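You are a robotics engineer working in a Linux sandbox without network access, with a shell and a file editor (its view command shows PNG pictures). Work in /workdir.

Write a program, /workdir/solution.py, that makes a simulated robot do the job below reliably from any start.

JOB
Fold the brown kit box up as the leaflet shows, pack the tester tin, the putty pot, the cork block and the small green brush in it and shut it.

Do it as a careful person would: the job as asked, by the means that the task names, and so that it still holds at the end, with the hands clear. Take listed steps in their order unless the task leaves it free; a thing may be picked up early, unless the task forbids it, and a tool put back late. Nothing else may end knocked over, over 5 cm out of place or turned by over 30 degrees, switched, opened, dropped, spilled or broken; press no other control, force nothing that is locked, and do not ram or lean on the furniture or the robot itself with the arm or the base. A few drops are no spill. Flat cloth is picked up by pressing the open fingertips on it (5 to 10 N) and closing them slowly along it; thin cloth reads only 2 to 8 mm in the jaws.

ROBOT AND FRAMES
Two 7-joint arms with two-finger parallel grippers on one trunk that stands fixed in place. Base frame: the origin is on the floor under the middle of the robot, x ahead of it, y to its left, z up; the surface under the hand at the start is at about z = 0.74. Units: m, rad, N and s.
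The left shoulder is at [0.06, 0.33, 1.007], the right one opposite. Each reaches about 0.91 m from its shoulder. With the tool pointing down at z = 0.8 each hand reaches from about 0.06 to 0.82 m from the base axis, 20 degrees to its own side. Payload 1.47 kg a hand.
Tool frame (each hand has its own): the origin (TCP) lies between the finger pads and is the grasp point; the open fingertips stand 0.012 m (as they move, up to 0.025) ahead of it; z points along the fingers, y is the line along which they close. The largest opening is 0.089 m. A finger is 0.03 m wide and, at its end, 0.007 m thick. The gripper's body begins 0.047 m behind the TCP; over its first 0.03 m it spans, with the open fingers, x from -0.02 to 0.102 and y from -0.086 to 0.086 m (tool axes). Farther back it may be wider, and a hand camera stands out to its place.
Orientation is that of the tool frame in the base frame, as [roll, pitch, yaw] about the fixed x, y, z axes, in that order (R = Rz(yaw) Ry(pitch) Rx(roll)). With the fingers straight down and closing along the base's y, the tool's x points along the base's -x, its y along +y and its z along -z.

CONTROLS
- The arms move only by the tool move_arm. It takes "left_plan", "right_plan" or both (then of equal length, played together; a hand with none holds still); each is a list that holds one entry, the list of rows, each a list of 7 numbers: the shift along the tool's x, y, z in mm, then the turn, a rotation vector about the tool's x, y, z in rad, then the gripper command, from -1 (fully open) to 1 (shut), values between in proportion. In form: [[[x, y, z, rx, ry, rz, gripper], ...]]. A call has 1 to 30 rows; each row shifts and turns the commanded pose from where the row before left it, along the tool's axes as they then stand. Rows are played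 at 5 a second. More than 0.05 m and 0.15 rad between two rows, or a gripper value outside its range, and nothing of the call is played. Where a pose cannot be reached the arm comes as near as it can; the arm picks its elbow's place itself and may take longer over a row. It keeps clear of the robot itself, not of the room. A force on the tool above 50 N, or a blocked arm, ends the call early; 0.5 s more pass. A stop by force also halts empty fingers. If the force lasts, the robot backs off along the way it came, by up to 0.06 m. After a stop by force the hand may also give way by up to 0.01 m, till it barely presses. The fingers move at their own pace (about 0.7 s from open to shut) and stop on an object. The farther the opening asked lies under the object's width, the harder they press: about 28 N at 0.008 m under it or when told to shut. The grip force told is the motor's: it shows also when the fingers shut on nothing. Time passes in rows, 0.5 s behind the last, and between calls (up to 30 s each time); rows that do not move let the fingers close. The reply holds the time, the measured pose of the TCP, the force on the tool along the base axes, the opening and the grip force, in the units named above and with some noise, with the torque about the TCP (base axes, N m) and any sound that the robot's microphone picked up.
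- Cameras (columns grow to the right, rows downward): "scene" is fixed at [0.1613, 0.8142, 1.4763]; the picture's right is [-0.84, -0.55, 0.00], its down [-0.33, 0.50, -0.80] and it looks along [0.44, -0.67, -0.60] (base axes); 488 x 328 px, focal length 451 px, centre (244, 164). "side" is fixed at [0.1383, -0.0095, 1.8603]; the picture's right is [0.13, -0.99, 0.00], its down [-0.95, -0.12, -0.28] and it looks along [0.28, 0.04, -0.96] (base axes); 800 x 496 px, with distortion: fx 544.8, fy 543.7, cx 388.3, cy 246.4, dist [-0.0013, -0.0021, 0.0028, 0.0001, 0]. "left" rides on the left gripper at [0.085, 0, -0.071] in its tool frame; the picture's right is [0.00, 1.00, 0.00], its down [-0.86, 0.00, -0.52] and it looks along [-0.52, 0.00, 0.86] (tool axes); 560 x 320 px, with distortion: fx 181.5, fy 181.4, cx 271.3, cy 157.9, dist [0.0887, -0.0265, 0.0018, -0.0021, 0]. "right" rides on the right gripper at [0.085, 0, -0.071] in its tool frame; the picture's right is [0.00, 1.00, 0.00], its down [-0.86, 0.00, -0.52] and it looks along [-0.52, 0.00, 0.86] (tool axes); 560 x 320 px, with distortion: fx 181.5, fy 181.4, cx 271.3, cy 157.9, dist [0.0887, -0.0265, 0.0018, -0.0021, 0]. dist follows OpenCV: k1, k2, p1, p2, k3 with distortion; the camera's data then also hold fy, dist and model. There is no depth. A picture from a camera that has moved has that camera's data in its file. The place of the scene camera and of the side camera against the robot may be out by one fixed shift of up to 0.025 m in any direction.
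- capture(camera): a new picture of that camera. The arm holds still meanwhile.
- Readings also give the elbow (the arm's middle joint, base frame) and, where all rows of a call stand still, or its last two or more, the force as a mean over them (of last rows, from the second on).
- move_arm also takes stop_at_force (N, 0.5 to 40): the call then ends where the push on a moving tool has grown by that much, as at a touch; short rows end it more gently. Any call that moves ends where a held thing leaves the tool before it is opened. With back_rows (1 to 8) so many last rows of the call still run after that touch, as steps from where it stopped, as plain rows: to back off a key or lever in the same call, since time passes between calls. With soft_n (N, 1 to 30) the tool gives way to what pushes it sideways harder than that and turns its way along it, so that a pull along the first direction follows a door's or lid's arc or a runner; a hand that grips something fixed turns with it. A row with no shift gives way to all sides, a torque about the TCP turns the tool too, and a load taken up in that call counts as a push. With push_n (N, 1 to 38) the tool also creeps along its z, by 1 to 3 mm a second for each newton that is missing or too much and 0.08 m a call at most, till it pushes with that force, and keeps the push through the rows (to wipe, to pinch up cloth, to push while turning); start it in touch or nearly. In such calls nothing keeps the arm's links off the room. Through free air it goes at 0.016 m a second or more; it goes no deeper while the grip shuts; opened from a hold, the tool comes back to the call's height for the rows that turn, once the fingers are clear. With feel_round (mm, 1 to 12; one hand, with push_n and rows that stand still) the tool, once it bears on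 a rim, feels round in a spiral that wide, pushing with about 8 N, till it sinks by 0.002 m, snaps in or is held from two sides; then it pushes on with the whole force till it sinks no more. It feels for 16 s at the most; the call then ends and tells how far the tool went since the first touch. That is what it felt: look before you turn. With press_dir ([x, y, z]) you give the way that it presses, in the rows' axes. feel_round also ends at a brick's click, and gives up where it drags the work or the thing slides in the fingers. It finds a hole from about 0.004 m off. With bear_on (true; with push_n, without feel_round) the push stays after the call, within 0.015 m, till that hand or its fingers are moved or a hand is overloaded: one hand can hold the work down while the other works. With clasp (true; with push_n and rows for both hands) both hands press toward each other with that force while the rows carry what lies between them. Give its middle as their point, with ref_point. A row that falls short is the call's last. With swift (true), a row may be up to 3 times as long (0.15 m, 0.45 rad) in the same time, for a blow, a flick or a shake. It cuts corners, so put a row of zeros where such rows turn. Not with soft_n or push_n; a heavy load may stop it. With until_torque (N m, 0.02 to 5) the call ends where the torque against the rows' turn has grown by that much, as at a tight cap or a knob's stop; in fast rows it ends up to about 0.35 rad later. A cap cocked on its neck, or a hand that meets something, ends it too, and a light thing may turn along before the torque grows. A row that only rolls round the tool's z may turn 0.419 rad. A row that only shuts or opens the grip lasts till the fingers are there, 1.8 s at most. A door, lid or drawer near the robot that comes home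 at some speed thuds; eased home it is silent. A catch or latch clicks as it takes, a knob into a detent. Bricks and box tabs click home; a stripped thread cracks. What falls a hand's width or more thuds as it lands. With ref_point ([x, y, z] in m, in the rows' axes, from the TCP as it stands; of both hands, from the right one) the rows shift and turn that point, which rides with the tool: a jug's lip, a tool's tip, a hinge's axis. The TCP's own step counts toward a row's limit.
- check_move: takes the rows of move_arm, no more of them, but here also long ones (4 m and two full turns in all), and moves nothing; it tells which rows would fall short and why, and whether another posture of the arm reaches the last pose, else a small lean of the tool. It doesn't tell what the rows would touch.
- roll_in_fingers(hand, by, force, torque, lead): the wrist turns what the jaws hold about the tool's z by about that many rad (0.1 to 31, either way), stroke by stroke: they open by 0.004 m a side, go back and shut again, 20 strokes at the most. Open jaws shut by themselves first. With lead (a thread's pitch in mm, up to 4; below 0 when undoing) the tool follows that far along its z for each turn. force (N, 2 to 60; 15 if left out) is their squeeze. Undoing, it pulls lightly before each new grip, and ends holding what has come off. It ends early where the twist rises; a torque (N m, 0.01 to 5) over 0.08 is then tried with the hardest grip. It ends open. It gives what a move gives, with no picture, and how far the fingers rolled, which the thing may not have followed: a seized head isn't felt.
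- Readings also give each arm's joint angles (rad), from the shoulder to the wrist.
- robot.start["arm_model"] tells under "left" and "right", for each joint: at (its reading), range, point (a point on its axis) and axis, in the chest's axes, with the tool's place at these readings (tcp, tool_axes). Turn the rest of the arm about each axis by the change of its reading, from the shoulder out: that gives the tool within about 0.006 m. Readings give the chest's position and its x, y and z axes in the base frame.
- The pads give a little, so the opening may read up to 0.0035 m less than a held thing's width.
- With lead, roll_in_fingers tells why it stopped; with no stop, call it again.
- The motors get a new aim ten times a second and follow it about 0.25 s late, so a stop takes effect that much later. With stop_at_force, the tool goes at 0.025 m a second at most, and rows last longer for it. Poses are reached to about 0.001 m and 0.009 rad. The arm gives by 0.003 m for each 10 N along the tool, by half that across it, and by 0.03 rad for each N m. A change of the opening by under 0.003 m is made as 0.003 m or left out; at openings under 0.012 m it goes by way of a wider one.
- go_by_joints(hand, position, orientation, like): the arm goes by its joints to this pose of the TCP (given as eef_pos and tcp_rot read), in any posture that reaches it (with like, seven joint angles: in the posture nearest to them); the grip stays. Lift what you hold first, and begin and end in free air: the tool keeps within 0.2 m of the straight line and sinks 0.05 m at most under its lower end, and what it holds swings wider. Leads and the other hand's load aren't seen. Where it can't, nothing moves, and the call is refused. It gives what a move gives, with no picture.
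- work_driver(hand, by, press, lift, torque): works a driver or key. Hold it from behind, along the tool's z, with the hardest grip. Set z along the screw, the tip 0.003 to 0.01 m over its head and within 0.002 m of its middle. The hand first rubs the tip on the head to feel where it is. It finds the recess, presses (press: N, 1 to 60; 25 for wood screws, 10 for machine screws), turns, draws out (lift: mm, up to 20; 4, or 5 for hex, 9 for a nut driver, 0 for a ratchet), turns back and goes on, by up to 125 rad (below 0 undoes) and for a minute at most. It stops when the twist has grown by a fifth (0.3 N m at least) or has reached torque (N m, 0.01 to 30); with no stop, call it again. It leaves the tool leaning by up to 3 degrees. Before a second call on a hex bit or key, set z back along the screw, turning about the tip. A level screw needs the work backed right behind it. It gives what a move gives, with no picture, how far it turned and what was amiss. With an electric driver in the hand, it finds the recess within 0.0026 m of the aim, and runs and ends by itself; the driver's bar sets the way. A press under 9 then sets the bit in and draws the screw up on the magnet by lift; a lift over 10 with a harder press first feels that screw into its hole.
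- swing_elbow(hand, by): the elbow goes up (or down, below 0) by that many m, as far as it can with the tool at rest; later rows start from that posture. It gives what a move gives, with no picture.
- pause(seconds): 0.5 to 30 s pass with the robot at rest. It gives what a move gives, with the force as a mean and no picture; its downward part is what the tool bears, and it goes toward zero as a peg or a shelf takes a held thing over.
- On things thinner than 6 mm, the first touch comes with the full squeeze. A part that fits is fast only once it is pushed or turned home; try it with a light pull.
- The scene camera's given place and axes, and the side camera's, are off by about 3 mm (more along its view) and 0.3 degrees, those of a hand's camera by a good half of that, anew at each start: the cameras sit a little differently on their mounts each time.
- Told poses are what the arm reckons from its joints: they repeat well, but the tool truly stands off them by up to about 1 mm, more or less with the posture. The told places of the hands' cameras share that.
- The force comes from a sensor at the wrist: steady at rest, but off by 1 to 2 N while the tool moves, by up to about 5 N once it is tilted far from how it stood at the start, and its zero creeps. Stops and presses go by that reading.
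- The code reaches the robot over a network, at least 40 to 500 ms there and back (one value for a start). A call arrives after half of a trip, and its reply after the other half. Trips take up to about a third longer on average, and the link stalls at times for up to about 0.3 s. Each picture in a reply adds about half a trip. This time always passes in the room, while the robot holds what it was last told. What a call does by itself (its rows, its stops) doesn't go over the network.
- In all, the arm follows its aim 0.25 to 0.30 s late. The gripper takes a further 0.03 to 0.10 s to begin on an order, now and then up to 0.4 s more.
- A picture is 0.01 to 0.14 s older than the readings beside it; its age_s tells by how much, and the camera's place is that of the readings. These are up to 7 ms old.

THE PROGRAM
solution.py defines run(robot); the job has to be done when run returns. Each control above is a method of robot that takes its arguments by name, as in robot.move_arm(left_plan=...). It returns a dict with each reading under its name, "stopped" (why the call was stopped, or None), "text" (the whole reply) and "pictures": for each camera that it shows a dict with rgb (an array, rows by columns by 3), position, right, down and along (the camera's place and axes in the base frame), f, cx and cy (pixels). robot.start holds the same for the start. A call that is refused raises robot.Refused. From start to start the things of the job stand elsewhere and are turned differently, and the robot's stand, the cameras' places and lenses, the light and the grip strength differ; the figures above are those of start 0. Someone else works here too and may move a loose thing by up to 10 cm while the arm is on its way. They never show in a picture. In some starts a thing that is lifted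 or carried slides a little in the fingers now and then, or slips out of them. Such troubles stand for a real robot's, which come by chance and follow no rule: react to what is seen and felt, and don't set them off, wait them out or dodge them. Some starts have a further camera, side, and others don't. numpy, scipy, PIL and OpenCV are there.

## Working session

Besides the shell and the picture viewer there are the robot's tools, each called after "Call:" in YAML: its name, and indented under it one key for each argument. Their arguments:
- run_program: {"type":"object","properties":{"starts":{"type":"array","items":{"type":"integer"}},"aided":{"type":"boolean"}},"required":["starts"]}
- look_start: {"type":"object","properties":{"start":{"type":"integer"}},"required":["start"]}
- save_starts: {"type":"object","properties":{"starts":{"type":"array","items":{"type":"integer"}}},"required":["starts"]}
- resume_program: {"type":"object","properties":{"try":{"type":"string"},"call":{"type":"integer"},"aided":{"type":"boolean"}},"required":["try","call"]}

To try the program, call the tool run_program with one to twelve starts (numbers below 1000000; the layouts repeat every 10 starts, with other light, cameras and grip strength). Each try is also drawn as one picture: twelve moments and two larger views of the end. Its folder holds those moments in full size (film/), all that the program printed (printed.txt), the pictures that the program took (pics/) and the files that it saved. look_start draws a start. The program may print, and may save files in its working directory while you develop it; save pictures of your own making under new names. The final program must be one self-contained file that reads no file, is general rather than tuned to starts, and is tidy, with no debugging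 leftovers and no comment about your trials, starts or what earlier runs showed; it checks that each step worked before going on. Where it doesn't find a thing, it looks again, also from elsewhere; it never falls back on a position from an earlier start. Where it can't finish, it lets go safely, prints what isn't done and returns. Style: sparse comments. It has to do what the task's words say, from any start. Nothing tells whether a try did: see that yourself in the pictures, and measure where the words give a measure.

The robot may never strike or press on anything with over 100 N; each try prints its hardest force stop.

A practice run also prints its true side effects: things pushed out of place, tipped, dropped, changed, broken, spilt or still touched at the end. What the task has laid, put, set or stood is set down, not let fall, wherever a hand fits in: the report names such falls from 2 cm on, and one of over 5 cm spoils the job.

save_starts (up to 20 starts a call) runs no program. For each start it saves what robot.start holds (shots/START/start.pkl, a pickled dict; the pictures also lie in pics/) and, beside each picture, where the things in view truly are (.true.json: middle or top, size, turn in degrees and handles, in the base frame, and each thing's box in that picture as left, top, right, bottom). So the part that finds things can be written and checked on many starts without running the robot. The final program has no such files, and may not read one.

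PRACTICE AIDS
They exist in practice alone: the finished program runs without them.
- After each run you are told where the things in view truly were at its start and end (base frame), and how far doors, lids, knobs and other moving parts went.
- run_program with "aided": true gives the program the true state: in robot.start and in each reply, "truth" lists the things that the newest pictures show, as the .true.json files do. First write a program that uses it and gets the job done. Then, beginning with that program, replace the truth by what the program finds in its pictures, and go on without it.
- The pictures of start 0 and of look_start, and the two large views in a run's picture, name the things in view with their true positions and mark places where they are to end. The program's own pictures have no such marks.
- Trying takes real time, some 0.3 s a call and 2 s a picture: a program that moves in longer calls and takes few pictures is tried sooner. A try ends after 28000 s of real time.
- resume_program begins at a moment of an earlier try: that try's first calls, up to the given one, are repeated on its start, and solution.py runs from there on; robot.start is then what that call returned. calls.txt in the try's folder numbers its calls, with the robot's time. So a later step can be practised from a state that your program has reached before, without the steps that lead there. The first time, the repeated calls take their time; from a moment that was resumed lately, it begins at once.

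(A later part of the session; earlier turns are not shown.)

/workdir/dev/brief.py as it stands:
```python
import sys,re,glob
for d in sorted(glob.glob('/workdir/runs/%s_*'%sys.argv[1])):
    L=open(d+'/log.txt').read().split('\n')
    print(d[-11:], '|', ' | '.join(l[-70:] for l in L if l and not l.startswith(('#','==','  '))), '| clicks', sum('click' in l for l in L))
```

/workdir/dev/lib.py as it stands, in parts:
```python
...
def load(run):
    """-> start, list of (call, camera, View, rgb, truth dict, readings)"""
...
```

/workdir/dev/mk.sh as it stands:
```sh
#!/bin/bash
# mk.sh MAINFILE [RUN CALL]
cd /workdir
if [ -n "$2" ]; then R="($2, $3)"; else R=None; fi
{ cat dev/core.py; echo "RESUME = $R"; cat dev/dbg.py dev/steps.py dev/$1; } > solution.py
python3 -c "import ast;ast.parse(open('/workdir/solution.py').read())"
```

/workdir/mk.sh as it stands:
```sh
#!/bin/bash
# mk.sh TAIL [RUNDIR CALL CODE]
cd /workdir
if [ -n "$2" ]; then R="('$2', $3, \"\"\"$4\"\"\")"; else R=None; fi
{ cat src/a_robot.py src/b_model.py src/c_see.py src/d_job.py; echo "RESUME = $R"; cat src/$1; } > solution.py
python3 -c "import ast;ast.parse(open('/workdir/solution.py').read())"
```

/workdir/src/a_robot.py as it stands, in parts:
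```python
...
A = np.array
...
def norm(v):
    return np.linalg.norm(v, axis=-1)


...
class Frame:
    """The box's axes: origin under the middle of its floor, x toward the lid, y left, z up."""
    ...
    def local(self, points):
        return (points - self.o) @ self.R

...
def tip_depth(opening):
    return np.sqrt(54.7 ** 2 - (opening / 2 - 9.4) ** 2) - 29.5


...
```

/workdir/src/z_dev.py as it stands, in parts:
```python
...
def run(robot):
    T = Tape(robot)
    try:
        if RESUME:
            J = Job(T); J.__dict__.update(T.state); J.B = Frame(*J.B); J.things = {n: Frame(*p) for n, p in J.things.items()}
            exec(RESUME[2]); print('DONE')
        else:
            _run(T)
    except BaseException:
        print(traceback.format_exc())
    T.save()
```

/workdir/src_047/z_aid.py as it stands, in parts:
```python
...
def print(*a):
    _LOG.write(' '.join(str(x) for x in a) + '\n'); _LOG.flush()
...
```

Call:
run_program:
  starts: [41,42,45,49]
  aided: false

```text
start 41: the program ran to its end; ended at 560 s after 267 calls; force stops 2, the hardest at 76 N; side effects: none; picture: runs/049_start41/film.png
truly, at the start (base frame, m): brown kit box middle [0.465, -0.046, 0.741], turned -98.0 degrees; tester tin middle [0.372, 0.168, 0.751], turned -18.0 degrees; brown kit box inside top [0.467, -0.046, 0.743], turned -98.0 degrees; putty pot middle [0.363, -0.247, 0.751], turned -178.0 degrees; cork block middle [0.519, 0.255, 0.75], turned -18.0 degrees; small green brush middle [0.544, -0.344, 0.748], turned 179.0 degrees; brown kit box left side middle [0.483, 0.084, 0.741], turned to 0.0 degrees (shut 90.0, open 0.0); brown kit box left front ear middle [0.382, 0.098, 0.741], turned to -0.0 degrees (shut 90.0, open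 0.0); brown kit box left back ear middle [0.583, 0.07, 0.741], turned to 0.0 degrees (shut 90.0, open 0.0); brown kit box front wall middle [0.365, -0.032, 0.741], turned to -0.0 degrees (shut 90.0, open 0.0); brown kit box right side middle [0.446, -0.176, 0.741], turned to 0.0 degrees (shut 90.0, open 0.0); brown kit box wall top middle [0.337, -0.028, 0.741], turned to -0.0 degrees (shut 90.0, open 0.0); brown kit box right front ear middle [0.345, -0.161, 0.741], turned to -0.0 degrees (shut 90.0, open 0.0); brown kit box inner wall middle [0.31, -0.024, 0.741], turned to -0.0 degrees (shut 90.0, open 0.0); brown kit box back wall middle [0.565, -0.06, 0.741], turned to -0.0 degrees (shut 90.0, open 0.0); brown kit box right back ear middle [0.546, -0.19, 0.741], turned to 0.0 degrees (shut 90.0, open 0.0)
truly, at the end (base frame, m): brown kit box middle [0.466, -0.037, 0.741], turned -93.0 degrees; tester tin middle [0.461, 0.03, 0.754], turned -54.0 degrees; brown kit box inside top [0.467, -0.037, 0.743], turned -93.0 degrees; putty pot middle [0.454, -0.101, 0.754], turned -152.0 degrees; brown kit box wall top middle [0.392, -0.033, 0.791], turned to 86.7 degrees (shut 90.0, open 0.0); brown kit box lid flap middle [0.401, -0.033, 0.768], turned to 86.3 degrees (shut 90.0, open 0.0); brown kit box inner wall middle [0.396, -0.033, 0.767], turned to 92.4 degrees (shut 90.0, open 0.0); brown kit box front wall middle [0.389, -0.032, 0.766], turned to 89.4 degrees (shut 90.0, open 0.0); brown kit box lid middle [0.473, -0.037, 0.789], turned to 93.4 degrees (shut 90.0, open 0.0); brown kit box left front ear middle [0.397, 0.044, 0.765], turned to 89.6 degrees (shut 90.0, open 0.0); brown kit box right lid wing middle [0.464, -0.138, 0.771], turned to 94.0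 degrees (shut 90.0, open 0.0); brown kit box right front ear middle [0.388, -0.109, 0.765], turned to 89.6 degrees (shut 90.0, open 0.0); brown kit box left lid wing middle [0.476, 0.063, 0.771], turned to 94.2 degrees (shut 90.0, open 0.0); brown kit box right side middle [0.46, -0.143, 0.766], turned to 91.3 degrees (shut 90.0, open 0.0); brown kit box right back ear middle [0.535, -0.119, 0.765], turned to 89.5 degrees (shut 90.0, open 0.0); brown kit box left side middle [0.472, 0.069, 0.766], turned to 91.4 degrees (shut 90.0, open 0.0)
truly, parts that move: brown kit box left side turns from 90 (shut) to 0 (open) degrees: 0 at the start, 0 to 155.1 on the way, 91.4 at the end; brown kit box left front ear turns from 90 (shut) to 0 (open) degrees: -0 at the start, -60.3 to 164.8 on the way, 89.6 at the end; brown kit box left back ear turns from 90 (shut) to 0 (open) degrees: 0 at the start, -60.3 to 169.2 on the way, 89.9 at the end; brown kit box front wall turns from 90 (shut) to 0 (open) degrees: -0 at the start, -0 to 90.7 on the way, 89.4 at the end; brown kit box right side turns from 90 (shut) to 0 (open) degrees: 0 at the start, 0 to 153 on the way, 91.3 at the end; brown kit box wall top turns from 90 (shut) to 0 (open) degrees: -0 at the start, -0 to 98.6 on the way, 86.7 at the end; brown kit box right front ear turns from 90 (shut) to 0 (open) degrees: -0 at the start, -53.3 to 168.5 on the way, 89.6 at the end; brown kit box inner wall turns from 90 (shut) to 0 (open) degrees: -0 at the start, -0 to 108.2 on the way, 92.4 at the end

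start 42: the program ran to its end; ended at 507 s after 253 calls; force stops 0; side effects: none; picture: runs/049_start42/film.png
truly, at the start (base frame, m): brown kit box middle [0.434, -0.053, 0.741], turned -78.0 degrees; tester tin middle [0.372, 0.245, 0.751], turned 96.0 degrees; brown kit box inside top [0.436, -0.053, 0.743], turned -78.0 degrees; putty pot middle [0.37, -0.313, 0.751], turned -86.0 degrees; cork block middle [0.511, 0.228, 0.75], turned -98.0 degrees; small green brush middle [0.509, -0.308, 0.748], turned -48.0 degrees; brown kit box right front ear middle [0.362, -0.203, 0.741], turned to -0.0 degrees (shut 90.0, open 0.0); brown kit box right side middle [0.462, -0.181, 0.741], turned to 0.0 degrees (shut 90.0, open 0.0); brown kit box left side middle [0.406, 0.075, 0.741], turned to 0.0 degrees (shut 90.0, open 0.0); brown kit box left back ear middle [0.504, 0.096, 0.741], turned to 0.0 degrees (shut 90.0, open 0.0); brown kit box front wall middle [0.335, -0.075, 0.741], turned to -0.0 degrees (shut 90.0, open 0.0); brown kit box right back ear middle [0.56, -0.16, 0.741], turned to 0.0 degrees (shut 90.0, open 0.0); brown kit box wall top middle [0.308, -0.081, 0.741], turned to -0.0 degrees (shut 90.0, open 0.0); brown kit box inner wall middle [0.281, -0.087, 0.741], turned to -0.0 degrees (shut 90.0, open 0.0); brown kit box left front ear middle [0.306, 0.053, 0.741], turned to -0.0 degrees (shut 90.0, open 0.0); brown kit box left lid wing middle [0.604, 0.107, 0.741], turned to 0.0 degrees (shut 90.0, open 0.0)
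truly, at the end (base frame, m): brown kit box middle [0.47, -0.041, 0.741], turned -93.0 degrees; tester tin middle [0.467, 0.024, 0.754], turned 64.0 degrees; brown kit box inside top [0.471, -0.041, 0.743], turned -93.0 degrees; putty pot middle [0.46, -0.108, 0.754], turned -63.0 degrees; cork block middle [0.453, -0.043, 0.753], turned -3.0 degrees; brown kit box wall top middle [0.396, -0.038, 0.79], turned to 91.4 degrees (shut 90.0, open 0.0); brown kit box lid flap middle [0.405, -0.038, 0.768], turned to 86.2 degrees (shut 90.0, open 0.0); brown kit box front wall middle [0.393, -0.038, 0.766], turned to 89.4 degrees (shut 90.0, open 0.0); brown kit box inner wall middle [0.4, -0.038, 0.766], turned to 87.7 degrees (shut 90.0, open 0.0); brown kit box lid middle [0.477, -0.042, 0.789], turned to 93.4 degrees (shut 90.0, open 0.0); brown kit box left front ear middle [0.4, 0.039, 0.765], turned to 89.6 degrees (shut 90.0, open 0.0); brown kit box right front ear middle [0.393, -0.115, 0.766], turned to 89.6 degrees (shut 90.0, open 0.0); brown kit box right lid wing middle [0.469, -0.142, 0.771], turned to 93.6 degrees (shut 90.0, open 0.0); brown kit box left lid wing middle [0.479, 0.059, 0.771], turned to 94.2 degrees (shut 90.0, open 0.0); brown kit box right side middle [0.465, -0.147, 0.766], turned to 90.3 degrees (shut 90.0, open 0.0); brown kit box left side middle [0.474, 0.065, 0.766], turned to 91.4 degrees (shut 90.0, open 0.0)
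truly, parts that move: brown kit box right front ear turns from 90 (shut) to 0 (open) degrees: -0 at the start, -56.2 to 165.2 on the way, 89.6 at the end; brown kit box right side turns from 90 (shut) to 0 (open) degrees: 0 at the start, 0 to 153.9 on the way, 90.3 at the end; brown kit box left side turns from 90 (shut) to 0 (open) degrees: 0 at the start, 0 to 153.5 on the way, 91.4 at the end; brown kit box left back ear turns from 90 (shut) to 0 (open) degrees: 0 at the start, -54.9 to 168.8 on the way, 89.7 at the end; brown kit box front wall turns from 90 (shut) to 0 (open) degrees: -0 at the start, -0 to 90.6 on the way, 89.4 at the end; brown kit box right back ear turns from 90 (shut) to 0 (open) degrees: 0 at the start, -56.2 to 166.8 on the way, 89.5 at the end; brown kit box wall top turns from 90 (shut) to 0 (open) degrees: -0 at the start, -0 to 97.8 on the way, 91.4 at the end; brown kit box inner wall turns from 90 (shut) to 0 (open) degrees: -0 at the start, -0 to 108.6 on the way, 87.7 at the end

start 45: the program ran to its end; ended at 547 s after 252 calls; force stops 0; side effects: none; picture: runs/049_start45/film.png
truly, at the start (base frame, m): brown kit box middle [0.484, -0.002, 0.741], turned -68.0 degrees; tester tin middle [0.465, 0.282, 0.751], turned -77.0 degrees; brown kit box inside top [0.485, -0.002, 0.743], turned -68.0 degrees; putty pot middle [0.401, -0.246, 0.751], turned 61.0 degrees; cork block middle [0.551, 0.32, 0.75], turned -103.0 degrees; small green brush middle [0.565, -0.309, 0.748], turned 25.0 degrees; brown kit box right front ear middle [0.438, -0.163, 0.741], turned to -0.0 degrees (shut 90.0, open 0.0); brown kit box left side middle [0.434, 0.119, 0.741], turned to 0.0 degrees (shut 90.0,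 open 0.0); brown kit box left back ear middle [0.527, 0.157, 0.741], turned to 0.0 degrees (shut 90.0, open 0.0); brown kit box right side middle [0.533, -0.124, 0.741], turned to 0.0 degrees (shut 90.0, open 0.0); brown kit box left front ear middle [0.339, 0.08, 0.741], turned to -0.0 degrees (shut 90.0, open 0.0); brown kit box front wall middle [0.39, -0.041, 0.741], turned to -0.0 degrees (shut 90.0, open 0.0); brown kit box wall top middle [0.364, -0.051, 0.741], turned to -0.0 degrees (shut 90.0, open 0.0); brown kit box inner wall middle [0.339, -0.062, 0.741], turned to -0.0 degrees (shut 90.0, open 0.0); brown kit box left lid wing middle [0.623, 0.185, 0.741], turned to 0.0 degrees (shut 90.0, open 0.0); brown kit box right back ear middle [0.626, -0.086, 0.741], turned to 0.0 degrees (shut 90.0, open 0.0)
truly, at the end (base frame, m): brown kit box middle [0.469, -0.039, 0.741], turned -93.0 degrees; tester tin middle [0.466, 0.027, 0.754], turned -119.0 degrees; brown kit box inside top [0.471, -0.039, 0.743], turned -93.0 degrees; putty pot middle [0.458, -0.104, 0.754], turned 89.0 degrees; cork block middle [0.452, -0.039, 0.753], turned -4.0 degrees; brown kit box wall top middle [0.395, -0.035, 0.791], turned to 89.0 degrees (shut 90.0, open 0.0); brown kit box lid flap middle [0.404, -0.035, 0.768], turned to 86.4 degrees (shut 90.0, open 0.0); brown kit box front wall middle [0.392, -0.035, 0.766], turned to 89.4 degrees (shut 90.0, open 0.0); brown kit box inner wall middle [0.399, -0.035, 0.767], turned to 90.2 degrees (shut 90.0, open 0.0); brown kit box lid middle [0.476, -0.039, 0.789], turned to 93.3 degrees (shut 90.0, open 0.0); brown kit box left front ear middle [0.399, 0.042, 0.765], turned to 89.6 degrees (shut 90.0, open 0.0); brown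 kit box right front ear middle [0.392, -0.112, 0.766], turned to 89.6 degrees (shut 90.0, open 0.0); brown kit box right lid wing middle [0.468, -0.14, 0.771], turned to 93.3 degrees (shut 90.0, open 0.0); brown kit box left lid wing middle [0.478, 0.062, 0.771], turned to 94.4 degrees (shut 90.0, open 0.0); brown kit box right side middle [0.464, -0.145, 0.766], turned to 90.3 degrees (shut 90.0, open 0.0); brown kit box left side middle [0.474, 0.067, 0.766], turned to 91.0 degrees (shut 90.0, open 0.0)
truly, parts that move: brown kit box right front ear turns from 90 (shut) to 0 (open) degrees: -0 at the start, -53.4 to 168.2 on the way, 89.6 at the end; brown kit box left side turns from 90 (shut) to 0 (open) degrees: 0 at the start, 0 to 152.8 on the way, 91 at the end; brown kit box left back ear turns from 90 (shut) to 0 (open) degrees: 0 at the start, -52.5 to 167.6 on the way, 89.5 at the end; brown kit box right side turns from 90 (shut) to 0 (open) degrees: 0 at the start, 0 to 153.1 on the way, 90.3 at the end; brown kit box left front ear turns from 90 (shut) to 0 (open) degrees: -0 at the start, -52.5 to 165.7 on the way, 89.6 at the end; brown kit box front wall turns from 90 (shut) to 0 (open) degrees: -0 at the start, -0 to 90.7 on the way, 89.4 at the end; brown kit box wall top turns from 90 (shut) to 0 (open) degrees: -0 at the start, -0 to 97.5 on the way, 89 at the end; brown kit box inner wall turns from 90 (shut) to 0 (open) degrees: -0 at the start, -0 to 109 on the way, 90.2 at the end

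start 49: the program ran to its end; ended at 331 s after 158 calls; force stops 1, the hardest at 50 N; side effects: none; picture: runs/049_start49/film.png
truly, at the start (base frame, m): brown kit box middle [0.457, 0.085, 0.741], turned -105.0 degrees; tester tin middle [0.377, 0.361, 0.751], turned -52.0 degrees; brown kit box inside top [0.458, 0.085, 0.743], turned -105.0 degrees; putty pot middle [0.377, -0.151, 0.751], turned -13.0 degrees; cork block middle [0.489, 0.372, 0.75], turned 56.0 degrees; small green brush middle [0.513, -0.281, 0.748], turned 57.0 degrees; brown kit box left front ear middle [0.391, 0.238, 0.741], turned to -0.0 degrees (shut 90.0, open 0.0); brown kit box left side middle [0.49, 0.212, 0.741], turned to 0.0 degrees (shut 90.0, open 0.0); brown kit box left back ear middle [0.587, 0.186, 0.741], turned to 0.0 degrees (shut 90.0, open 0.0); brown kit box right side middle [0.423, -0.041, 0.741], turned to 0.0 degrees (shut 90.0, open 0.0); brown kit box right back ear middle [0.521, -0.067, 0.741], turned to 0.0 degrees (shut 90.0, open 0.0); brown kit box front wall middle [0.359, 0.111, 0.741], turned to -0.0 degrees (shut 90.0, open 0.0); brown kit box wall top middle [0.332, 0.118, 0.741], turned to -0.0 degrees (shut 90.0, open 0.0); brown kit box inner wall middle [0.305, 0.125, 0.741], turned to -0.0 degrees (shut 90.0, open 0.0); brown kit box right front ear middle [0.324, -0.015, 0.741], turned to -0.0 degrees (shut 90.0, open 0.0); brown kit box right lid wing middle [0.62, -0.082, 0.741], turned to 0.0 degrees (shut 90.0, open 0.0)
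truly, at the end (base frame, m): brown kit box middle [0.543, 0.093, 0.742], turned -106.0 degrees; tester tin middle [0.377, 0.361, 0.751], turned -52.0 degrees; brown kit box inside top [0.544, 0.093, 0.743], turned -106.0 degrees; putty pot middle [0.377, -0.151, 0.751], turned -13.0 degrees; cork block middle [0.489, 0.372, 0.75], turned 56.0 degrees; small green brush middle [0.513, -0.281, 0.748], turned 57.0 degrees; brown kit box inner wall middle [0.399, 0.134, 0.77], turned to 21.3 degrees (shut 90.0, open 0.0); brown kit box left back ear middle [0.635, 0.156, 0.772], turned to 93.3 degrees (shut 90.0, open 0.0); brown kit box left side middle [0.573, 0.201, 0.766], turned to 76.6 degrees (shut 90.0, open 0.0); brown kit box wall top middle [0.42, 0.128, 0.754], turned to 5.9 degrees (shut 90.0, open 0.0); brown kit box left front ear middle [0.495, 0.194, 0.772], turned to 90.6 degrees (shut 90.0, open 0.0); brown kit box front wall middle [0.446, 0.121, 0.747], turned to 12.9 degrees (shut 90.0, open 0.0); brown kit box right front ear middle [0.452, 0.039, 0.765], turned to 90.5 degrees (shut 90.0, open 0.0); brown kit box back wall middle [0.64, 0.066, 0.742], turned to -0.1 degrees (shut 90.0, open 0.0); brown kit box right back ear middle [0.591, -0.001, 0.765], turned to 92.7 degrees (shut 90.0, open 0.0); brown kit box right side middle [0.514, -0.008, 0.766], turned to 91.9 degrees (shut 90.0, open 0.0)
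truly, parts that move: brown kit box left front ear turns from 90 (shut) to 0 (open) degrees: -0 at the start, -46.7 to 167.3 on the way, 90.6 at the end; brown kit box left side turns from 90 (shut) to 0 (open) degrees: 0 at the start, 0 to 151.3 on the way, 76.6 at the end; brown kit box left back ear turns from 90 (shut) to 0 (open) degrees: 0 at the start, -46.7 to 168.8 on the way, 93.3 at the end; brown kit box right side turns from 90 (shut) to 0 (open) degrees: 0 at the start, 0 to 155.2 on the way, 91.9 at the end; brown kit box right back ear turns from 90 (shut) to 0 (open) degrees: 0 at the start, -60.5 to 165.8 on the way, 92.7 at the end; brown kit box front wall turns from 90 (shut) to 0 (open) degrees: -0 at the start, -0 to 37 on the way, 12.9 at the end; brown kit box wall top turns from 90 (shut) to 0 (open) degrees: -0 at the start, -0 to 17.9 on the way, 5.9 at the end; brown kit box inner wall turns from 90 (shut) to 0 (open) degrees: -0 at the start, -0 to 47.4 on the way, 21.3 at the end
```

```bash
cd /workdir && python3 dev/brief.py 049; grep -v '^  settle\|^  thing' runs/049_start49/log.txt | sed 's/; the commanded.*//' | cut -c1-200 | sed -n '4,200p' | grep -v 'back_off\|travel' | head -90
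```

```text
049_start41 | survey | s are from after the stop); the commanded pose is now the measured one | s are from after the stop); the commanded pose is now the measured one | The box is folded, packed and shut. | clicks 1
049_start42 | survey | The box is folded, packed and shut. | clicks 1
049_start45 | survey | The box is folded, packed and shut. | clicks 1
049_start49 | survey | s are from after the stop); the commanded pose is now the measured one | rolling the front wall into its slots: the right hand fell short | rolling the front wall into its slots: the rim slipped | ing the front wall into its slots: the two walls did not come together | rolling the front wall into its slots: the rim slipped | ing the front wall into its slots: the two walls did not come together | ot done: folding the tray, folding the lid, packing, shutting the box. | clicks 0
#6 12 survey L[-80.7,270.4,195.5] F[-0.3,-0.4,-0.3] R[-81.0,-269.9,195.7] F[-0.1,-0.1,0.1] 
  look [456.1  83.1 -14.9] sup 0.25 
== folding the right side
  look [456.5  87.4 -14.7] sup 0.35  rs 0
#14 37 meet_rim L[0.3,25.9,3.3] F[-1.5,9.2,31.6] R[-0.1,-170.0,-0.2] F[-0.8,-2.9,11.9] 
#15 39 meet_rim R[-0.1,-162.9,0.2] F[-0.4,-9.6,4.9] 
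#16 41 bend R[-0.1,-149.8,32.6] F[1.6,-11.1,4.1] 
#17 45 bend L[0.5,26.7,4.3] F[0.4,-0.7,1.4] R[0.5,-78.8,27.9] F[-0.3,-2.4,5.3] stopped in row 16 (left hand): the force on the tool passed its limit at 50 N (the reading
folding the right side: stopped in row 16 (left hand): the force on the tool passed its limit at 50 N (the readings are from after the stop)
  look [464.5 114.5 -17.4] sup 0.41  rs 74
  look [461.4 115.1 -17.6] sup 0.38  rs 72
#28 62 bend L[0.4,26.4,2.4] F[-0.4,10.3,29.5] w1 R[-0.6,-137.5,42.2] F[0.2,-0.0,0.0] 
#29 65 bend L[0.3,26.3,3.2] F[-0.5,3.3,10.2] R[-0.3,-76.6,22.4] F[-3.3,-9.1,12.6] 
#31 77 bend R[-0.5,-129.9,61.6] F[0.1,-0.2,-0.5] 
  look [464.8 114.4 -17.1] sup 0.39  rs 90
== folding the left side
  look [463.7 113.6 -17.3] sup 0.34  ls 4
#38 86 meet_rim L[-13.7,172.1,0.2] F[-0.4,0.2,11.2] R[0.0,-25.1,3.2] F[-0.9,-9.8,29.9] 
#39 88 meet_rim L[-14.3,163.2,0.0] F[-1.2,5.2,4.3] 
#40 90 bend L[-14.6,148.7,30.7] F[-0.4,11.7,4.8] w1 
#41 94 bend L[-13.0,79.3,25.2] F[-6.9,7.4,17.8] w1 R[0.1,-24.9,3.6] F[-1.3,-2.3,10.8] 
#43 107 bend L[-12.7,130.6,62.9] F[0.4,-0.2,0.0] 
  look [465.3 113.6 -17.4] sup 0.37  ls 86
== folding the left ears
  look [466.9 113.2 -17.9] sup 0.29  lbe -24 lfe -26
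#50 118 work L[19.8,141.1,28.6] F[0.4,-0.5,-0.1] R[30.2,-21.9,3.4] F[-0.6,-2.9,24.8] 
#51 121 work L[36.5,81.1,20.0] F[0.9,-1.0,-0.2] 
#53 126 work L[100.7,139.6,28.3] F[0.4,-0.3,-0.1] 
#54 130 work L[-25.5,81.5,20.4] F[0.5,-0.9,0.0] 
#56 134 work L[-100.6,141.6,28.5] F[0.6,-0.3,0.1] 
#57 136 work L[-46.0,137.0,28.4] F[0.3,-0.3,0.1] 
  look [467.9 113.  -18.6] sup 0.34  lbe 94 lfe 96
== folding the right ears
  look [466.5 114.8 -18.6] sup 0.39  rbe -30 rfe -32
#64 147 work L[29.9,24.8,2.3] F[0.3,3.1,25.2] w1 R[19.6,-142.4,28.2] F[0.0,0.0,-0.1] 
#65 150 work R[46.3,-90.1,20.0] F[-0.1,0.4,0.0] 
#67 155 work R[99.9,-142.3,28.1] F[-0.0,-0.2,0.0] 
#68 160 work R[-46.2,-90.2,20.3] F[0.4,0.7,-0.1] 
#70 164 work R[-100.2,-142.2,28.6] F[0.3,0.0,0.1] 
#71 166 work R[-45.1,-138.3,28.4] F[0.3,0.0,0.1] 
  look [468.6 115.4 -18.8] sup 0.38  rbe 90 rfe 96
== rolling the front wall into its slots
  look [469.  116.8 -18.1] sup 0.29  fw 0 wt 0 iw 0
#79 181 meet_rim L[31.5,24.2,2.4] F[8.3,1.6,33.2] w1 R[-199.5,-9.0,-0.1] F[-0.5,-1.8,11.6] 
#80 183 meet_rim R[-192.1,-10.3,0.0] F[-7.4,-1.8,4.0] 
#81 187 lift_front R[-162.9,-10.7,44.5] F[-8.4,0.3,8.8] 
#82 189 lift_front R[-200.5,-8.8,5.2] F[0.2,0.2,0.0] 
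#83 191 raise_front R[-137.5,-9.1,66.9] F[-2.4,-1.3,-0.3] right hand out of reach, approached as far as the arm can: row 6 (row 6: the arm would meet the other arm; short by 0.005 m and 0.0 rad) 
rolling the front wall into its slots: the right hand fell short
  look [495.4 110.9 -18.1] sup 0.29  fw 11 wt 20 iw 12
  look [497.  110.9 -18.4] sup 0.28  fw 11 wt 18 iw 14
#95 215 meet_rim L[32.1,24.4,2.8] F[7.1,1.9,32.1] R[-200.5,-7.7,0.1] F[-0.3,-1.6,10.5] 
#96 217 meet_rim R[-187.9,-8.3,0.0] F[-3.2,-1.2,4.0] 
#97 219 meet_rim R[-186.9,-8.2,0.0] F[-4.6,-2.3,4.6] 
#98 224 lift_front R[-155.9,-11.4,39.7] F[-2.1,0.4,1.0] 
rolling the front wall into its slots: the rim slipped
  look [521.9 104.8 -17.3] sup 0.27  fw 13 wt 18 iw 14
  look [521.7 104.7 -16.9] sup 0.25  fw 15 wt 18 iw 12
#109 245 work L[32.4,23.4,3.3] F[6.3,-0.4,34.0] R[-160.7,-6.9,62.4] F[0.1,-0.2,-0.2] 
#110 247 work R[-64.5,-7.3,60.5] F[-0.0,-0.5,-0.1] 
#111 248 roll_front R[-32.6,-8.1,39.5] F[0.2,0.3,0.0] 
#112 250 roll_front R[-39.6,-7.0,19.6] F[-0.4,-0.3,0.1] 
#113 252 lock_front L[-61.0,90.3,100.3] F[0.3,-0.4,0.0] w72 
#114 254 lock_front L[-60.0,68.8,11.0] F[-0.9,3.7,2.4] w50 
#115 255 lock_front L[-65.4,68.4,10.5] F[1.4,4.1,0.4] w24 
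#116 257 lock_front L[-69.7,68.0,10.2] F[1.8,3.1,0.4] w3 
rolling the front wall into its slots: the two walls did not come together
  look [524.2 105.4 -16.8] sup 0.24  fw 13 wt 18 iw 12
#125 275 meet_rim L[32.1,22.6,3.2] F[5.5,-0.5,35.5] R[-199.2,-7.9,0.0] F[-1.2,-3.0,13.0] 
#126 276 meet_rim R[-187.6,-8.5,0.1] F[-4.9,-0.7,4.3] 
#127 279 lift_front R[-155.2,-12.4,39.5] F[-1.4,0.0,-0.3] 
rolling the front wall into its slots: the rim slipped
  look [545.6  98.7 -15.1] sup 0.27  fw 15 wt 18 iw 12
  look [545.9  98.5 -16. ] sup 0.22  fw 15 wt 18 iw 10
#139 300 work L[32.5,22.9,3.3] F[4.7,0.5,35.3] R[-160.1,-7.7,62.3] F[0.5,-0.4,-0.2] 
#140 302 work R[-63.5,-8.1,60.2] F[0.2,-0.3,0.1] 
#141 303 roll_front R[-31.8,-10.2,39.1] F[0.2,-0.0,0.3] 
#142 305 roll_front R[-39.5,-8.1,19.8] F[0.2,0.3,0.2] 
#143 307 lock_front L[-60.8,90.5,99.1] F[0.7,0.1,-0.4] w72 
#144 309 lock_front L[-60.2,67.2,10.7] F[-0.1,4.0,1.8] w50 
#145 310 lock_front L[-66.8,67.2,9.4] F[1.9,3.9,-0.2] w24 
#146 311 lock_front L[-70.9,66.8,9.3] F[2.1,3.5,-0.1] w3 
rolling the front wall into its slots: the two walls did not come together
  look [543.4  93.1 -15. ] sup 0.21  fw 11 wt 18 iw 12
Stopped at rolling the front wall into its slots. Not done: folding the tray, folding the lid, packing, shutting the box.
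#158 331 withdraw L[34.9,80.6,219.7] F[0.6,-0.6,-0.8] R[-145.9,-1.9,218.9] F[0.3,-0.2,-0.3] 
```

```bash
cd /workdir && grep -B5 -A3 'passed its limit' runs/049_start41/log.txt | sed 's/; the commanded.*//' | cut -c1-230
```

```text
#23 71 travel L[-0.4,78.4,117.6] F[-0.4,0.2,0.6] R[0.5,-172.4,115.3] F[0.2,-0.1,0.0] 
  look [462.3 -46.5  -7.7] sup 0.39  rs 90
== folding the left side
#26 75 travel L[0.4,170.9,114.9] F[0.0,0.0,0.5] R[-0.3,-78.8,118.1] F[-0.8,0.5,0.0] 
  look [462.7 -48.6  -7.7] sup 0.36  ls 2
#29 79 meet_rim L[-0.5,169.4,0.7] F[-0.0,0.1,0.7] R[-0.3,-16.4,4.8] F[-2.0,-0.9,3.6] stopped in row 11 (right hand): the force on the tool passed its limit at 76 N (the readin
folding the left side: stopped in row 11 (right hand): the force on the tool passed its limit at 76 N (the readings are from after the stop)
#30 81 back_off L[0.2,170.0,0.5] F[-0.2,0.1,0.7] R[-0.0,-16.0,4.7] F[-1.4,-0.7,3.8] 
#31 83 back_off L[0.3,170.9,114.3] F[-0.1,0.2,0.3] R[0.2,-16.1,112.9] F[-0.8,0.3,0.4] 
#33 87 travel L[-113.7,225.4,236.1] F[0.3,0.3,0.3] R[-63.3,-152.6,236.5] F[0.2,-0.3,0.3] 
--
#39 96 meet_rim L[-0.5,155.1,0.5] F[0.1,2.9,5.2] 
#40 97 meet_rim L[-0.2,152.4,0.7] F[-0.2,3.1,5.4] 
#41 98 meet_rim L[-0.7,150.9,0.3] F[-0.9,3.6,5.5] 
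  settle out -10.7 up 0.3
#42 100 bend L[-1.3,137.2,30.0] F[1.3,9.9,2.4] 
#43 104 bend L[1.5,68.7,29.5] F[-1.0,1.9,4.1] R[-0.1,-19.4,5.2] F[-2.0,-0.9,3.3] stopped in row 16 (right hand): the force on the tool passed its limit at 50 N (the readin
folding the left side: stopped in row 16 (right hand): the force on the tool passed its limit at 50 N (the readings are from after the stop)
#44 105 back_off L[1.6,68.8,29.5] F[-0.6,2.2,3.9] R[0.1,-19.3,4.9] F[-1.6,-1.7,4.1] 
#45 107 back_off L[0.4,67.8,112.9] F[0.1,0.1,0.2] R[0.1,-19.0,113.8] F[-0.8,-0.0,0.2] 
#47 110 travel L[-114.6,235.7,235.8] F[0.1,0.0,0.4] R[-63.0,-140.9,235.6] F[-0.1,-0.1,0.2] 
```

```bash
cd /workdir && cat > dev/raw.py <<'E'
exec(open('/workdir/dev/lib.py').read())
run,h,a,b=sys.argv[1],sys.argv[2],int(sys.argv[3]),int(sys.argv[4])
s,it,L,ST=pickle.load(open('/workdir/runs/%s/tape.pkl'%run,'rb'))
for i in range(a-1,b):
    n,k,r=it[i]
    if h+'_eef_pos' not in r: continue
    B=Frame(*ST[i]['B']); p=A(r[h+'_eef_pos'])*1000; R=Rotation.from_euler('xyz',r[h+'_tcp_rot']).as_matrix(); w=r[h+'_grip_width']*1000
    print(i+1,n[:5],len(k[h+'_plan'][0]) if h+'_plan' in k else '-','tip',B.local(p+R[:,2]*tip_depth(w)),'F',B.R.T@r[h+'_wrist_force'],'mean',B.R.T@r[h+'_mean force'] if h+'_mean force' in r else '','M',np.round(B.R.T@r[h+'_moment'],2).tolist(),'w%.1f g%.0f'%(w,r[h+'_grip_force']),'q',np.round(r[h+'_joint angles'],1).tolist() if i==a-1 else '','STOP' if r['stopped'] else '')
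E
export OMP_NUM_THREADS=1; echo 41; python3 dev/raw.py 049_start41 right 26 43; echo 49; python3 dev/raw.py 049_start49 left 14 17;  python3 dev/raw.py 049_start49 left 79 83; echo 42;  python3 dev/raw.py 049_start42 right 12 20; python3 - <<'E'
import pickle
s,it,L,ST=pickle.load(open('/workdir/runs/049_start41/tape.pkl','rb'))
print(it[28][2]['text'])
E
```

```text
41
26 move_ 4 tip [ -0.3 -78.8 118.1] F [-0.8  0.5  0. ] mean  M [-0.07, -0.1, -0.03] w0.0 g23 q [0.4, -0.1, -0.1, 2.5, 0.7, 0.7, -0.0] 
29 move_ 11 tip [ -0.3 -16.4   4.8] F [-2.  -0.9  3.6] mean  M [-0.06, -0.03, -0.03] w0.0 g22 q  STOP
30 move_ 3 tip [ -0.  -16.    4.7] F [-1.4 -0.7  3.9] mean [-1.4 -0.7  3.8] M [-0.07, -0.04, -0.01] w0.0 g22 q  
31 move_ 4 tip [  0.2 -16.1 112.9] F [-0.8  0.3  0.4] mean  M [-0.08, -0.11, -0.05] w0.0 g23 q  
32 pause - tip [  0.4 -16.  113.2] F [-0.8  0.2  0.3] mean [-0.8  0.3  0.3] M [-0.06, -0.11, -0.04] w0.0 g23 q  
33 move_ 5 tip [ -63.3 -152.6  236.5] F [ 0.2 -0.3  0.3] mean  M [0.06, 0.04, 0.0] w0.0 g23 q  
34 move_ 5 tip [ -0.6 -79.4 118.5] F [-1.2  0.3  0.2] mean  M [-0.06, -0.16, -0.07] w0.0 g23 q  
37 move_ 11 tip [ -0.9 -16.3   4.2] F [-0.2  7.1 35.1] mean  M [-1.8, 0.11, -0.02] w0.0 g22 q  
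38 move_ - tip [ -0.8 -16.1   4.1] F [ 0.4  7.8 35.2] mean  M [-1.8, 0.12, 0.01] w0.0 g22 q  
39 move_ - tip [ -0.8 -16.2   4.1] F [ 0.3  7.7 35.3] mean  M [-1.81, 0.12, -0.02] w0.0 g22 q  
40 move_ - tip [ -0.8 -16.2   4.1] F [ 0.2  7.6 35.2] mean  M [-1.79, 0.09, -0.01] w0.0 g22 q  
41 move_ - tip [ -0.8 -16.2   4.1] F [ 0.2  7.7 35.2] mean  M [-1.79, 0.09, -0.05] w0.0 g22 q  
42 move_ - tip [ -0.6 -18.4   4. ] F [ 0.2  4.6 35.3] mean  M [-1.59, 0.19, 0.07] w0.0 g22 q  
43 move_ 16 tip [ -0.1 -19.4   5.2] F [-2.  -0.9  3.3] mean  M [-0.07, -0.01, -0.01] w0.0 g22 q  STOP
49
14 move_ 11 tip [ 0.3 25.9  3.3] F [-1.5  9.2 31.6] mean  M [0.02, 0.27, -0.26] w0.0 g16 q [0.5, 0.3, -0.1, 2.3, 0.9, 0.6, -0.6] 
15 move_ - tip [ 0.3 25.8  3.3] F [-1.6  9.4 31.7] mean  M [-0.0, 0.28, -0.24] w0.0 g17 q  
16 move_ - tip [ 0.3 25.8  3.3] F [-1.8  9.5 31.7] mean  M [-0.0, 0.28, -0.21] w0.0 g17 q  
17 move_ 16 tip [ 0.5 26.7  4.3] F [ 0.4 -0.7  1.4] mean  M [0.02, 0.04, -0.03] w0.0 g0 q  STOP
79 move_ 11 tip [31.5 24.2  2.4] F [ 8.3  1.6 33.2] mean  M [-0.11, 0.18, 0.16] w1.2 g15 q [0.6, 0.5, -0.3, 2.1, 0.9, 0.8, -0.8] 
80 move_ - tip [31.4 24.3  2.3] F [ 8.1  2.6 34.7] mean  M [-0.18, 0.22, -0.21] w1.6 g10 q  
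81 move_ - tip [31.7 23.9  2.8] F [ 8.1  1.3 34.2] mean  M [-0.21, 0.25, 0.07] w0.4 g15 q  
82 move_ - tip [31.6 23.9  2.7] F [ 8.2  2.3 32.1] mean  M [-0.11, 0.21, 0.04] w0.4 g10 q  
83 move_ - tip [31.4 23.9  2.7] F [ 6.6  1.5 35.8] mean  M [-0.24, 0.3, -0.1] w0.4 g18 q  
42
14 move_ 11 tip [ -0.4 -24.    3.2] F [-2.  -9.1 32.8] mean  M [0.03, 0.24, 0.23] w0.0 g23 q  
15 move_ - tip [ -0.4 -24.    3.2] F [-2.3 -9.3 33. ] mean  M [0.07, 0.23, 0.21] w0.0 g23 q  
16 move_ - tip [ -0.4 -24.1   3.1] F [-2.  -9.2 32.6] mean  M [0.04, 0.23, 0.21] w0.0 g23 q  
17 move_ 16 tip [ -0.  -24.2   3.7] F [-1.3 -2.2 10.6] mean  M [0.02, -0.04, -0.03] w0.0 g22 q  
18 pause - tip [ -0.  -24.2   3.7] F [-1.6 -2.4 10.7] mean [-1.5 -2.3 10.7] M [0.04, -0.05, -0.01] w0.0 g23 q  
19 move_ - tip [  0.  -24.1   3.7] F [-1.7 -2.4 10.9] mean  M [0.03, -0.03, -0.01] w0.0 g22 q  
20 move_ 4 tip [ -0.2 -78.4 117.9] F [-0.3 -0.1  0.3] mean  M [0.02, -0.07, 0.0] w0.0 g23 q  
t: 79.0
left_eef_pos: [0.4848, 0.1194, 0.7651]
left_tcp_rot: [3.141, -0.002, -0.133]
left_wrist_force: [0.0, 0.1, 0.7]
left_moment: [-0.03, 0.0, 0.0]
left_grip_width: 0.0
left_grip_force: 22.5
left_joint angles: [0.6, 0.363, -0.136, 2.231, 0.091, 0.552, 0.262]
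left_elbow: [0.19, 0.2499, 1.2621]
right_eef_pos: [0.4586, -0.0738, 0.7674]
right_tcp_rot: [-2.759, -0.028, -0.113]
right_wrist_force: [-2.1, -0.6, 3.6]
right_moment: [-0.06, -0.02, -0.03]
right_grip_width: 0.0
right_grip_force: 22.5
right_joint angles: [0.592, 0.307, -0.044, 2.36, 0.967, 0.36, -0.236]
right_elbow: [0.176, -0.2549, 1.2702]
left joints allow a turn about the tool's z of: [4.014, -3.491]
right joints allow a turn about the tool's z of: [3.491, -4.363]
chest position: [0.0001, 0.0001, 1.007]
chest axes: [[1.0, -0.0001, 0.0001], [0.0001, 1.0, 0.0], [-0.0001, 0.0, 1.0]]
stops so far: 1, the hardest at 76 N
stopped in row 11 (right hand): the force on the tool passed its limit at 76 N (the readings are from after the stop); the commanded pose is now the measured one
```

```bash
cd /workdir && cat > dev/grip.py <<'E'
import pickle,glob,sys,numpy as np
from scipy.spatial.transform import Rotation
for d in sorted(sum((glob.glob('/workdir/runs/%s_*'%a) for a in sys.argv[1:]),[])):
    try: it=pickle.load(open(d+'/tape.pkl','rb'))[1]
    except Exception: continue
    cmd={'left':-1,'right':-1}; g={h:[] for h in cmd}; fl=[]; n=0; mom=[]
    for i,(nm,k,r) in enumerate(it):
        for h in cmd:
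            if h+'_plan' in k: cmd[h]=k[h+'_plan'][0][-1][6]
            if h+'_grip_width' in r and cmd[h]>.99 and r[h+'_grip_width']<0.0021:
                F=np.array(r[h+'_wrist_force']); R=Rotation.from_euler('xyz',r[h+'_tcp_rot']).as_matrix()
                if np.linalg.norm(F)<2: g[h].append(r[h+'_grip_force'])
                elif np.linalg.norm(F)>8:
                    n+=1
                    if r[h+'_grip_width']>0.00025: fl.append('%d:%.1f/%s'%(i+1,r[h+'_grip_width']*1000,np.round(R.T@F).astype(int).tolist()))
                    if np.linalg.norm(r[h+'_moment'])>0.9: mom.append('%d:%.1f'%(i+1,np.linalg.norm(r[h+'_moment'])))
    print(d[-11:],'g',[round(float(np.median(v))) for v in g.values() if v],'%d/%d'%(len(fl),n),' '.join(fl[:5]).replace(', ',','),'M',*mom[:6])
E
python3 dev/grip.py 043 044 045 046 047 048 049
```

```text
/043_start0 g [23, 23] 0/10  M
/043_start2 g [22, 22] 0/3  M
/043_start4 g [19, 22] 0/2  M
/043_start6 g [19, 22] 0/3  M
/044_start0 g [23, 23] 0/35  M
/044_start2 g [22, 23] 0/31  M
/044_start4 g [19, 22] 0/34  M
/044_start6 g [19, 22] 0/35  M
/045_start0 g [22, 23] 0/41  M
/045_start2 g [22, 21] 0/66  M
/045_start4 g [22, 22] 0/76  M
/045_start6 g [19, 22] 0/43  M 66:1.3
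/046_start0 g [22, 23] 0/76  M
/046_start1 g [21, 18] 0/73  M
/046_start6 g [19, 22] 0/74  M
/046_start9 g [22, 22] 0/95  M
/047_start3 g [22, 23] 1/75 227:0.3/[-9,-4,-20] M 130:1.2 131:1.2 132:1.2 133:1.2 134:1.2
/047_start5 g [19, 19] 0/73  M 132:1.3 133:1.2 134:1.3 135:1.2 136:1.2
/047_start7 g [22, 20] 0/72  M
/047_start8 g [22, 23] 0/70  M
048_start30 g [23, 23] 0/82  M 134:1.1 135:1.1 136:1.2
048_start33 g [14, 18] 0/80  M 124:1.3 125:1.3 126:1.3
048_start34 g [22, 23] 0/83  M
048_start39 g [23, 23] 0/0  M
049_start41 g [23, 23] 0/88  M 37:1.8 38:1.8 39:1.8 40:1.8 41:1.8 42:1.6
049_start42 g [22, 23] 0/83  M
049_start45 g [23, 22] 0/82  M
049_start49 g [0, 17] 20/63 28:1.2/[0,3,-31] 40:1.2/[-3,-11,-5] 41:1.2/[-8,-6,-18] 42:0.8/[-1,-3,-8] 64:1.2/[1,8,-24] M
```

```bash
cd /workdir && OMP_NUM_THREADS=1 python3 - <<'E'
import pickle,numpy as np
it=pickle.load(open('runs/049_start49/tape.pkl','rb'))[1]
n,k,r=it[16]
print(np.round(k['left_plan'][0],2)[-3:].tolist()); print(np.round(k['right_plan'][0],1)[:,:3].tolist())
print([l for l in r['text'].split('\n') if not l.startswith(('left_','right_','chest'))])
for i in range(15,28): print(i+1,it[i][0],it[i][2].get('left_grip_force'),it[i][2].get('left_grip_width'),it[i][2].get('right_grip_force'),end=' | ')
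it=pickle.load(open('runs/047_start5/tape.pkl','rb'))[1]
for i,(n,k,r) in enumerate(it):
    if r['stopped'] and '352' in r['stopped']:
        for j in range(i-1,i+4): print('\n',j+1,it[j][0],{a:b for a,b in it[j][2].items() if 'force' in a or 'moment' in a or 'width' in a},end='')
E
grep -B3 -A3 '352' runs/047_start5/log.txt | cut -c1-220 | head -8
./mk.sh z_dev.py 049_start49 16 "
kw = pickle.load(open('/workdir/runs/049_start49/tape.pkl','rb'))[1][16][1]
def go(a,b):
    r = T.move_arm(**{k:[v[0][a:b]] for k,v in kw.items()})
    J.H.read.update(r); J.H.reply=r; note('rows %d-%d g%s'%(a,b,r['left_grip_force']), HANDS)
go(0,10)
for i in range(10,16): go(i,i+1)
"
```

```text
[[0.0, 0.0, 0.0, 0.0, 0.0, 0.0, 1.0], [0.0, 0.0, 0.0, 0.0, 0.0, 0.0, 1.0], [6.05, 0.34, -13.19, 0.0, 0.0, 0.0, 1.0]]
[[1.4, 12.7, 7.6], [0.0, 8.1, 6.1], [-0.0, 0.6, 9.8], [0.0, -3.8, 1.2], [-0.4, -5.4, -1.8], [0.0, -1.5, -4.1], [0.0, -3.2, -6.3], [-0.2, -5.6, -7.5], [0.0, -7.9, -7.3], [0.2, -10.1, -5.5], [0.2, -11.7, -3.1], [-0.2, -10.3, 0.8], [-0.2, -9.4, 3.2], [-0.1, -8.4, 5.5], [-0.1, -6.8, 7.5], [-0.1, -4.8, 9.0]]
['t: 45.2', "left joints allow a turn about the tool's z of: [3.84, -3.84]", "right joints allow a turn about the tool's z of: [2.793, -4.712]", 'stops so far: 1, the hardest at 50 N', 'stopped in row 16 (left hand): the force on the tool passed its limit at 50 N (the readings are from after the stop); the commanded pose is now the measured one']
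16 move_arm 17.0 0.0 16.5 | 17 move_arm 0.0 0.0 17.0 | 18 move_arm 0.1 0.0 16.7 | 19 move_arm 0.1 0.0 16.7 | 20 pause 0.1 0.0 17.1 | 21 move_arm 0.0 0.0 16.5 | 22 move_arm 0.0 0.0 17.2 | 23 capture None None None | 24 capture None None None | 25 move_arm 0.0 0.0 16.4 | 26 capture None None None | 27 capture None None None | 28 move_arm 3.4 0.0012 17.1 | 
 106 move_arm {'left_wrist_force': [-3.2, 12.5, 34.4], 'left_moment': [0.01, 0.38, -0.21], 'left_grip_width': 0.0, 'left_grip_force': 19.7, 'right_wrist_force': [0.4, -0.8, 3.8], 'right_moment': [0.0, -0.08, -0.01], 'right_grip_width': 0.0, 'right_grip_force': 19.5}
 107 pause {'left_wrist_force': [-1.8, 1.2, 4.2], 'left_mean force': [-4.16, 9.84, 32.28], 'left_moment': [0.01, 0.13, -0.04], 'left_grip_width': 0.0, 'left_grip_force': 19.2, 'right_wrist_force': [0.0, -2.4, 1.9], 'right_mean force': [-0.02, -0.63, 3.39], 'right_moment': [-0.04, -0.04, 0.03], 'right_grip_width': 0.0, 'right_grip_force': 19.8}
 108 move_arm {'left_wrist_force': [-1.1, 0.8, 4.0], 'left_moment': [-0.02, 0.11, -0.04], 'left_grip_width': 0.0, 'left_grip_force': 19.6, 'right_wrist_force': [-0.4, -0.1, 0.5], 'right_moment': [0.0, -0.07, -0.01], 'right_grip_width': 0.0, 'right_grip_force': 19.3}
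 109 move_arm {'left_wrist_force': [-0.9, 1.2, 3.7], 'left_mean force': [-0.98, 0.9, 4.02], 'left_moment': [-0.06, 0.12, -0.03], 'left_grip_width': 0.0, 'left_grip_force': 19.3, 'right_wrist_force': [-0.7, 0.0, 0.5], 'right_mean force': [-0.51, -0.11, 0.55], 'right_moment': [-0.01, -0.1, -0.01], 'right_grip_width': 0.0, 'right_grip_force': 19.6}
 110 move_arm {'left_wrist_force': [-0.1, 0.2, 0.0], 'left_moment': [-0.03, -0.02, 0.01], 'left_grip_width': 0.0, 'left_grip_force': 19.3, 'right_wrist_force': [-0.4, -0.1, 0.6], 'right_moment': [0.01, -0.06, -0.01], 'right_grip_width': 0.0, 'right_grip_force': 19.6}
```

Call:
resume_program:
  try: "049_start49"
  call: 16
  aided: true

```text
start 49: the program ran to its end; ended at 41 s after 0 calls; force stops 0; side effects: kit box is still touched; kit box right side is still touched; picture: runs/050_start49/film.png
truly, at the start (base frame, m): brown kit box middle [0.457, 0.085, 0.741], turned -105.0 degrees; tester tin middle [0.377, 0.361, 0.751], turned -52.0 degrees; brown kit box inside top [0.458, 0.085, 0.743], turned -105.0 degrees; putty pot middle [0.377, -0.151, 0.751], turned -13.0 degrees; cork block middle [0.489, 0.372, 0.75], turned 56.0 degrees; small green brush middle [0.513, -0.281, 0.748], turned 57.0 degrees; brown kit box left front ear middle [0.391, 0.238, 0.741], turned to -0.0 degrees (shut 90.0, open 0.0); brown kit box left side middle [0.49, 0.212, 0.741], turned to 0.0 degrees (shut 90.0, open 0.0); brown kit box left back ear middle [0.587, 0.186, 0.741], turned to 0.0 degrees (shut 90.0, open 0.0); brown kit box right side middle [0.423, -0.041, 0.741], turned to 0.0 degrees (shut 90.0, open 0.0); brown kit box right back ear middle [0.521, -0.067, 0.741], turned to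 0.0 degrees (shut 90.0, open 0.0); brown kit box front wall middle [0.359, 0.111, 0.741], turned to -0.0 degrees (shut 90.0, open 0.0); brown kit box wall top middle [0.332, 0.118, 0.741], turned to -0.0 degrees (shut 90.0, open 0.0); brown kit box inner wall middle [0.305, 0.125, 0.741], turned to -0.0 degrees (shut 90.0, open 0.0); brown kit box right front ear middle [0.324, -0.015, 0.741], turned to -0.0 degrees (shut 90.0, open 0.0); brown kit box right lid wing middle [0.62, -0.082, 0.741], turned to 0.0 degrees (shut 90.0, open 0.0)
truly, at the end (base frame, m): brown kit box middle [0.457, 0.085, 0.741], turned -105.0 degrees; tester tin middle [0.377, 0.361, 0.751], turned -52.0 degrees; brown kit box inside top [0.458, 0.085, 0.743], turned -105.0 degrees; putty pot middle [0.377, -0.151, 0.751], turned -13.0 degrees; cork block middle [0.489, 0.372, 0.75], turned 56.0 degrees; small green brush middle [0.513, -0.281, 0.748], turned 57.0 degrees; brown kit box right side middle [0.425, -0.035, 0.758], turned to 42.3 degrees (shut 90.0, open 0.0); brown kit box left side middle [0.49, 0.212, 0.741], turned to 0.0 degrees (shut 90.0, open 0.0); brown kit box front wall middle [0.359, 0.111, 0.741], turned to 0.0 degrees (shut 90.0, open 0.0); brown kit box right back ear middle [0.522, -0.061, 0.758], turned to 0.0 degrees (shut 90.0, open 0.0); brown kit box right front ear middle [0.326, -0.009, 0.758], turned to 0.0 degrees (shut 90.0, open 0.0); brown kit box back wall middle [0.555, 0.06, 0.741], turned to 0.0 degrees (shut 90.0, open 0.0); brown kit box wall top middle [0.332, 0.118, 0.742], turned to -0.0 degrees (shut 90.0, open 0.0); brown kit box left front ear middle [0.391, 0.238, 0.742], turned to 0.0 degrees (shut 90.0, open 0.0); brown kit box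 left back ear middle [0.587, 0.186, 0.741], turned to 0.0 degrees (shut 90.0, open 0.0); brown kit box inner wall middle [0.305, 0.125, 0.742], turned to -0.0 degrees (shut 90.0, open 0.0)
truly, parts that move: brown kit box left front ear turns from 90 (shut) to 0 (open) degrees: -0 at the start, -0 to -0 on the way, 0 at the end; brown kit box left side turns from 90 (shut) to 0 (open) degrees: 0 at the start, 0 to 0 on the way, 0 at the end; brown kit box left back ear turns from 90 (shut) to 0 (open) degrees: 0 at the start, 0 to 0 on the way, 0 at the end; brown kit box right side turns from 90 (shut) to 0 (open) degrees: 0 at the start, 0 to 42.3 on the way, 42.3 at the end; brown kit box right back ear turns from 90 (shut) to 0 (open) degrees: 0 at the start, 0 to 0 on the way, 0 at the end; brown kit box front wall turns from 90 (shut) to 0 (open) degrees: -0 at the start, -0 to -0 on the way, 0 at the end; brown kit box wall top turns from 90 (shut) to 0 (open) degrees: -0 at the start, -0 to -0 on the way, -0 at the end; brown kit box inner wall turns from 90 (shut) to 0 (open) degrees: -0 at the start, -0 to -0 on the way, -0 at the end
```

```bash
cd /workdir && tail -5 runs/050_start49/log.txt | cut -c1-200
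```

```text
    ~~~~^^^^^^^^^^^
  File "<string>", line 6, in <module>
  File "<string>", line 4, in go
NameError: name 'T' is not defined
```

```bash
cd /workdir && sed -i 's/exec(RESUME\[2\]);/exec(RESUME[2], dict(globals(), J=J, T=T));/' src/z_dev.py && ./mk.sh z_dev.py 049_start49 16 "
kw = pickle.load(open('/workdir/runs/049_start49/tape.pkl','rb'))[1][16][1]
def go(a,b):
    r = T.move_arm(**{k:[v[0][a:b]] for k,v in kw.items()})
    J.H.read.update(r); J.H.reply=r; note('rows %d-%d g%s'%(a,b,r['left_grip_force']), HANDS)
    print({k:(t['centre'],t['tilt']) for k,t in SEEN.items() if k in ('brown kit box','lid','inner wall')})
go(0,16)
"
```

```text
(no output)
```

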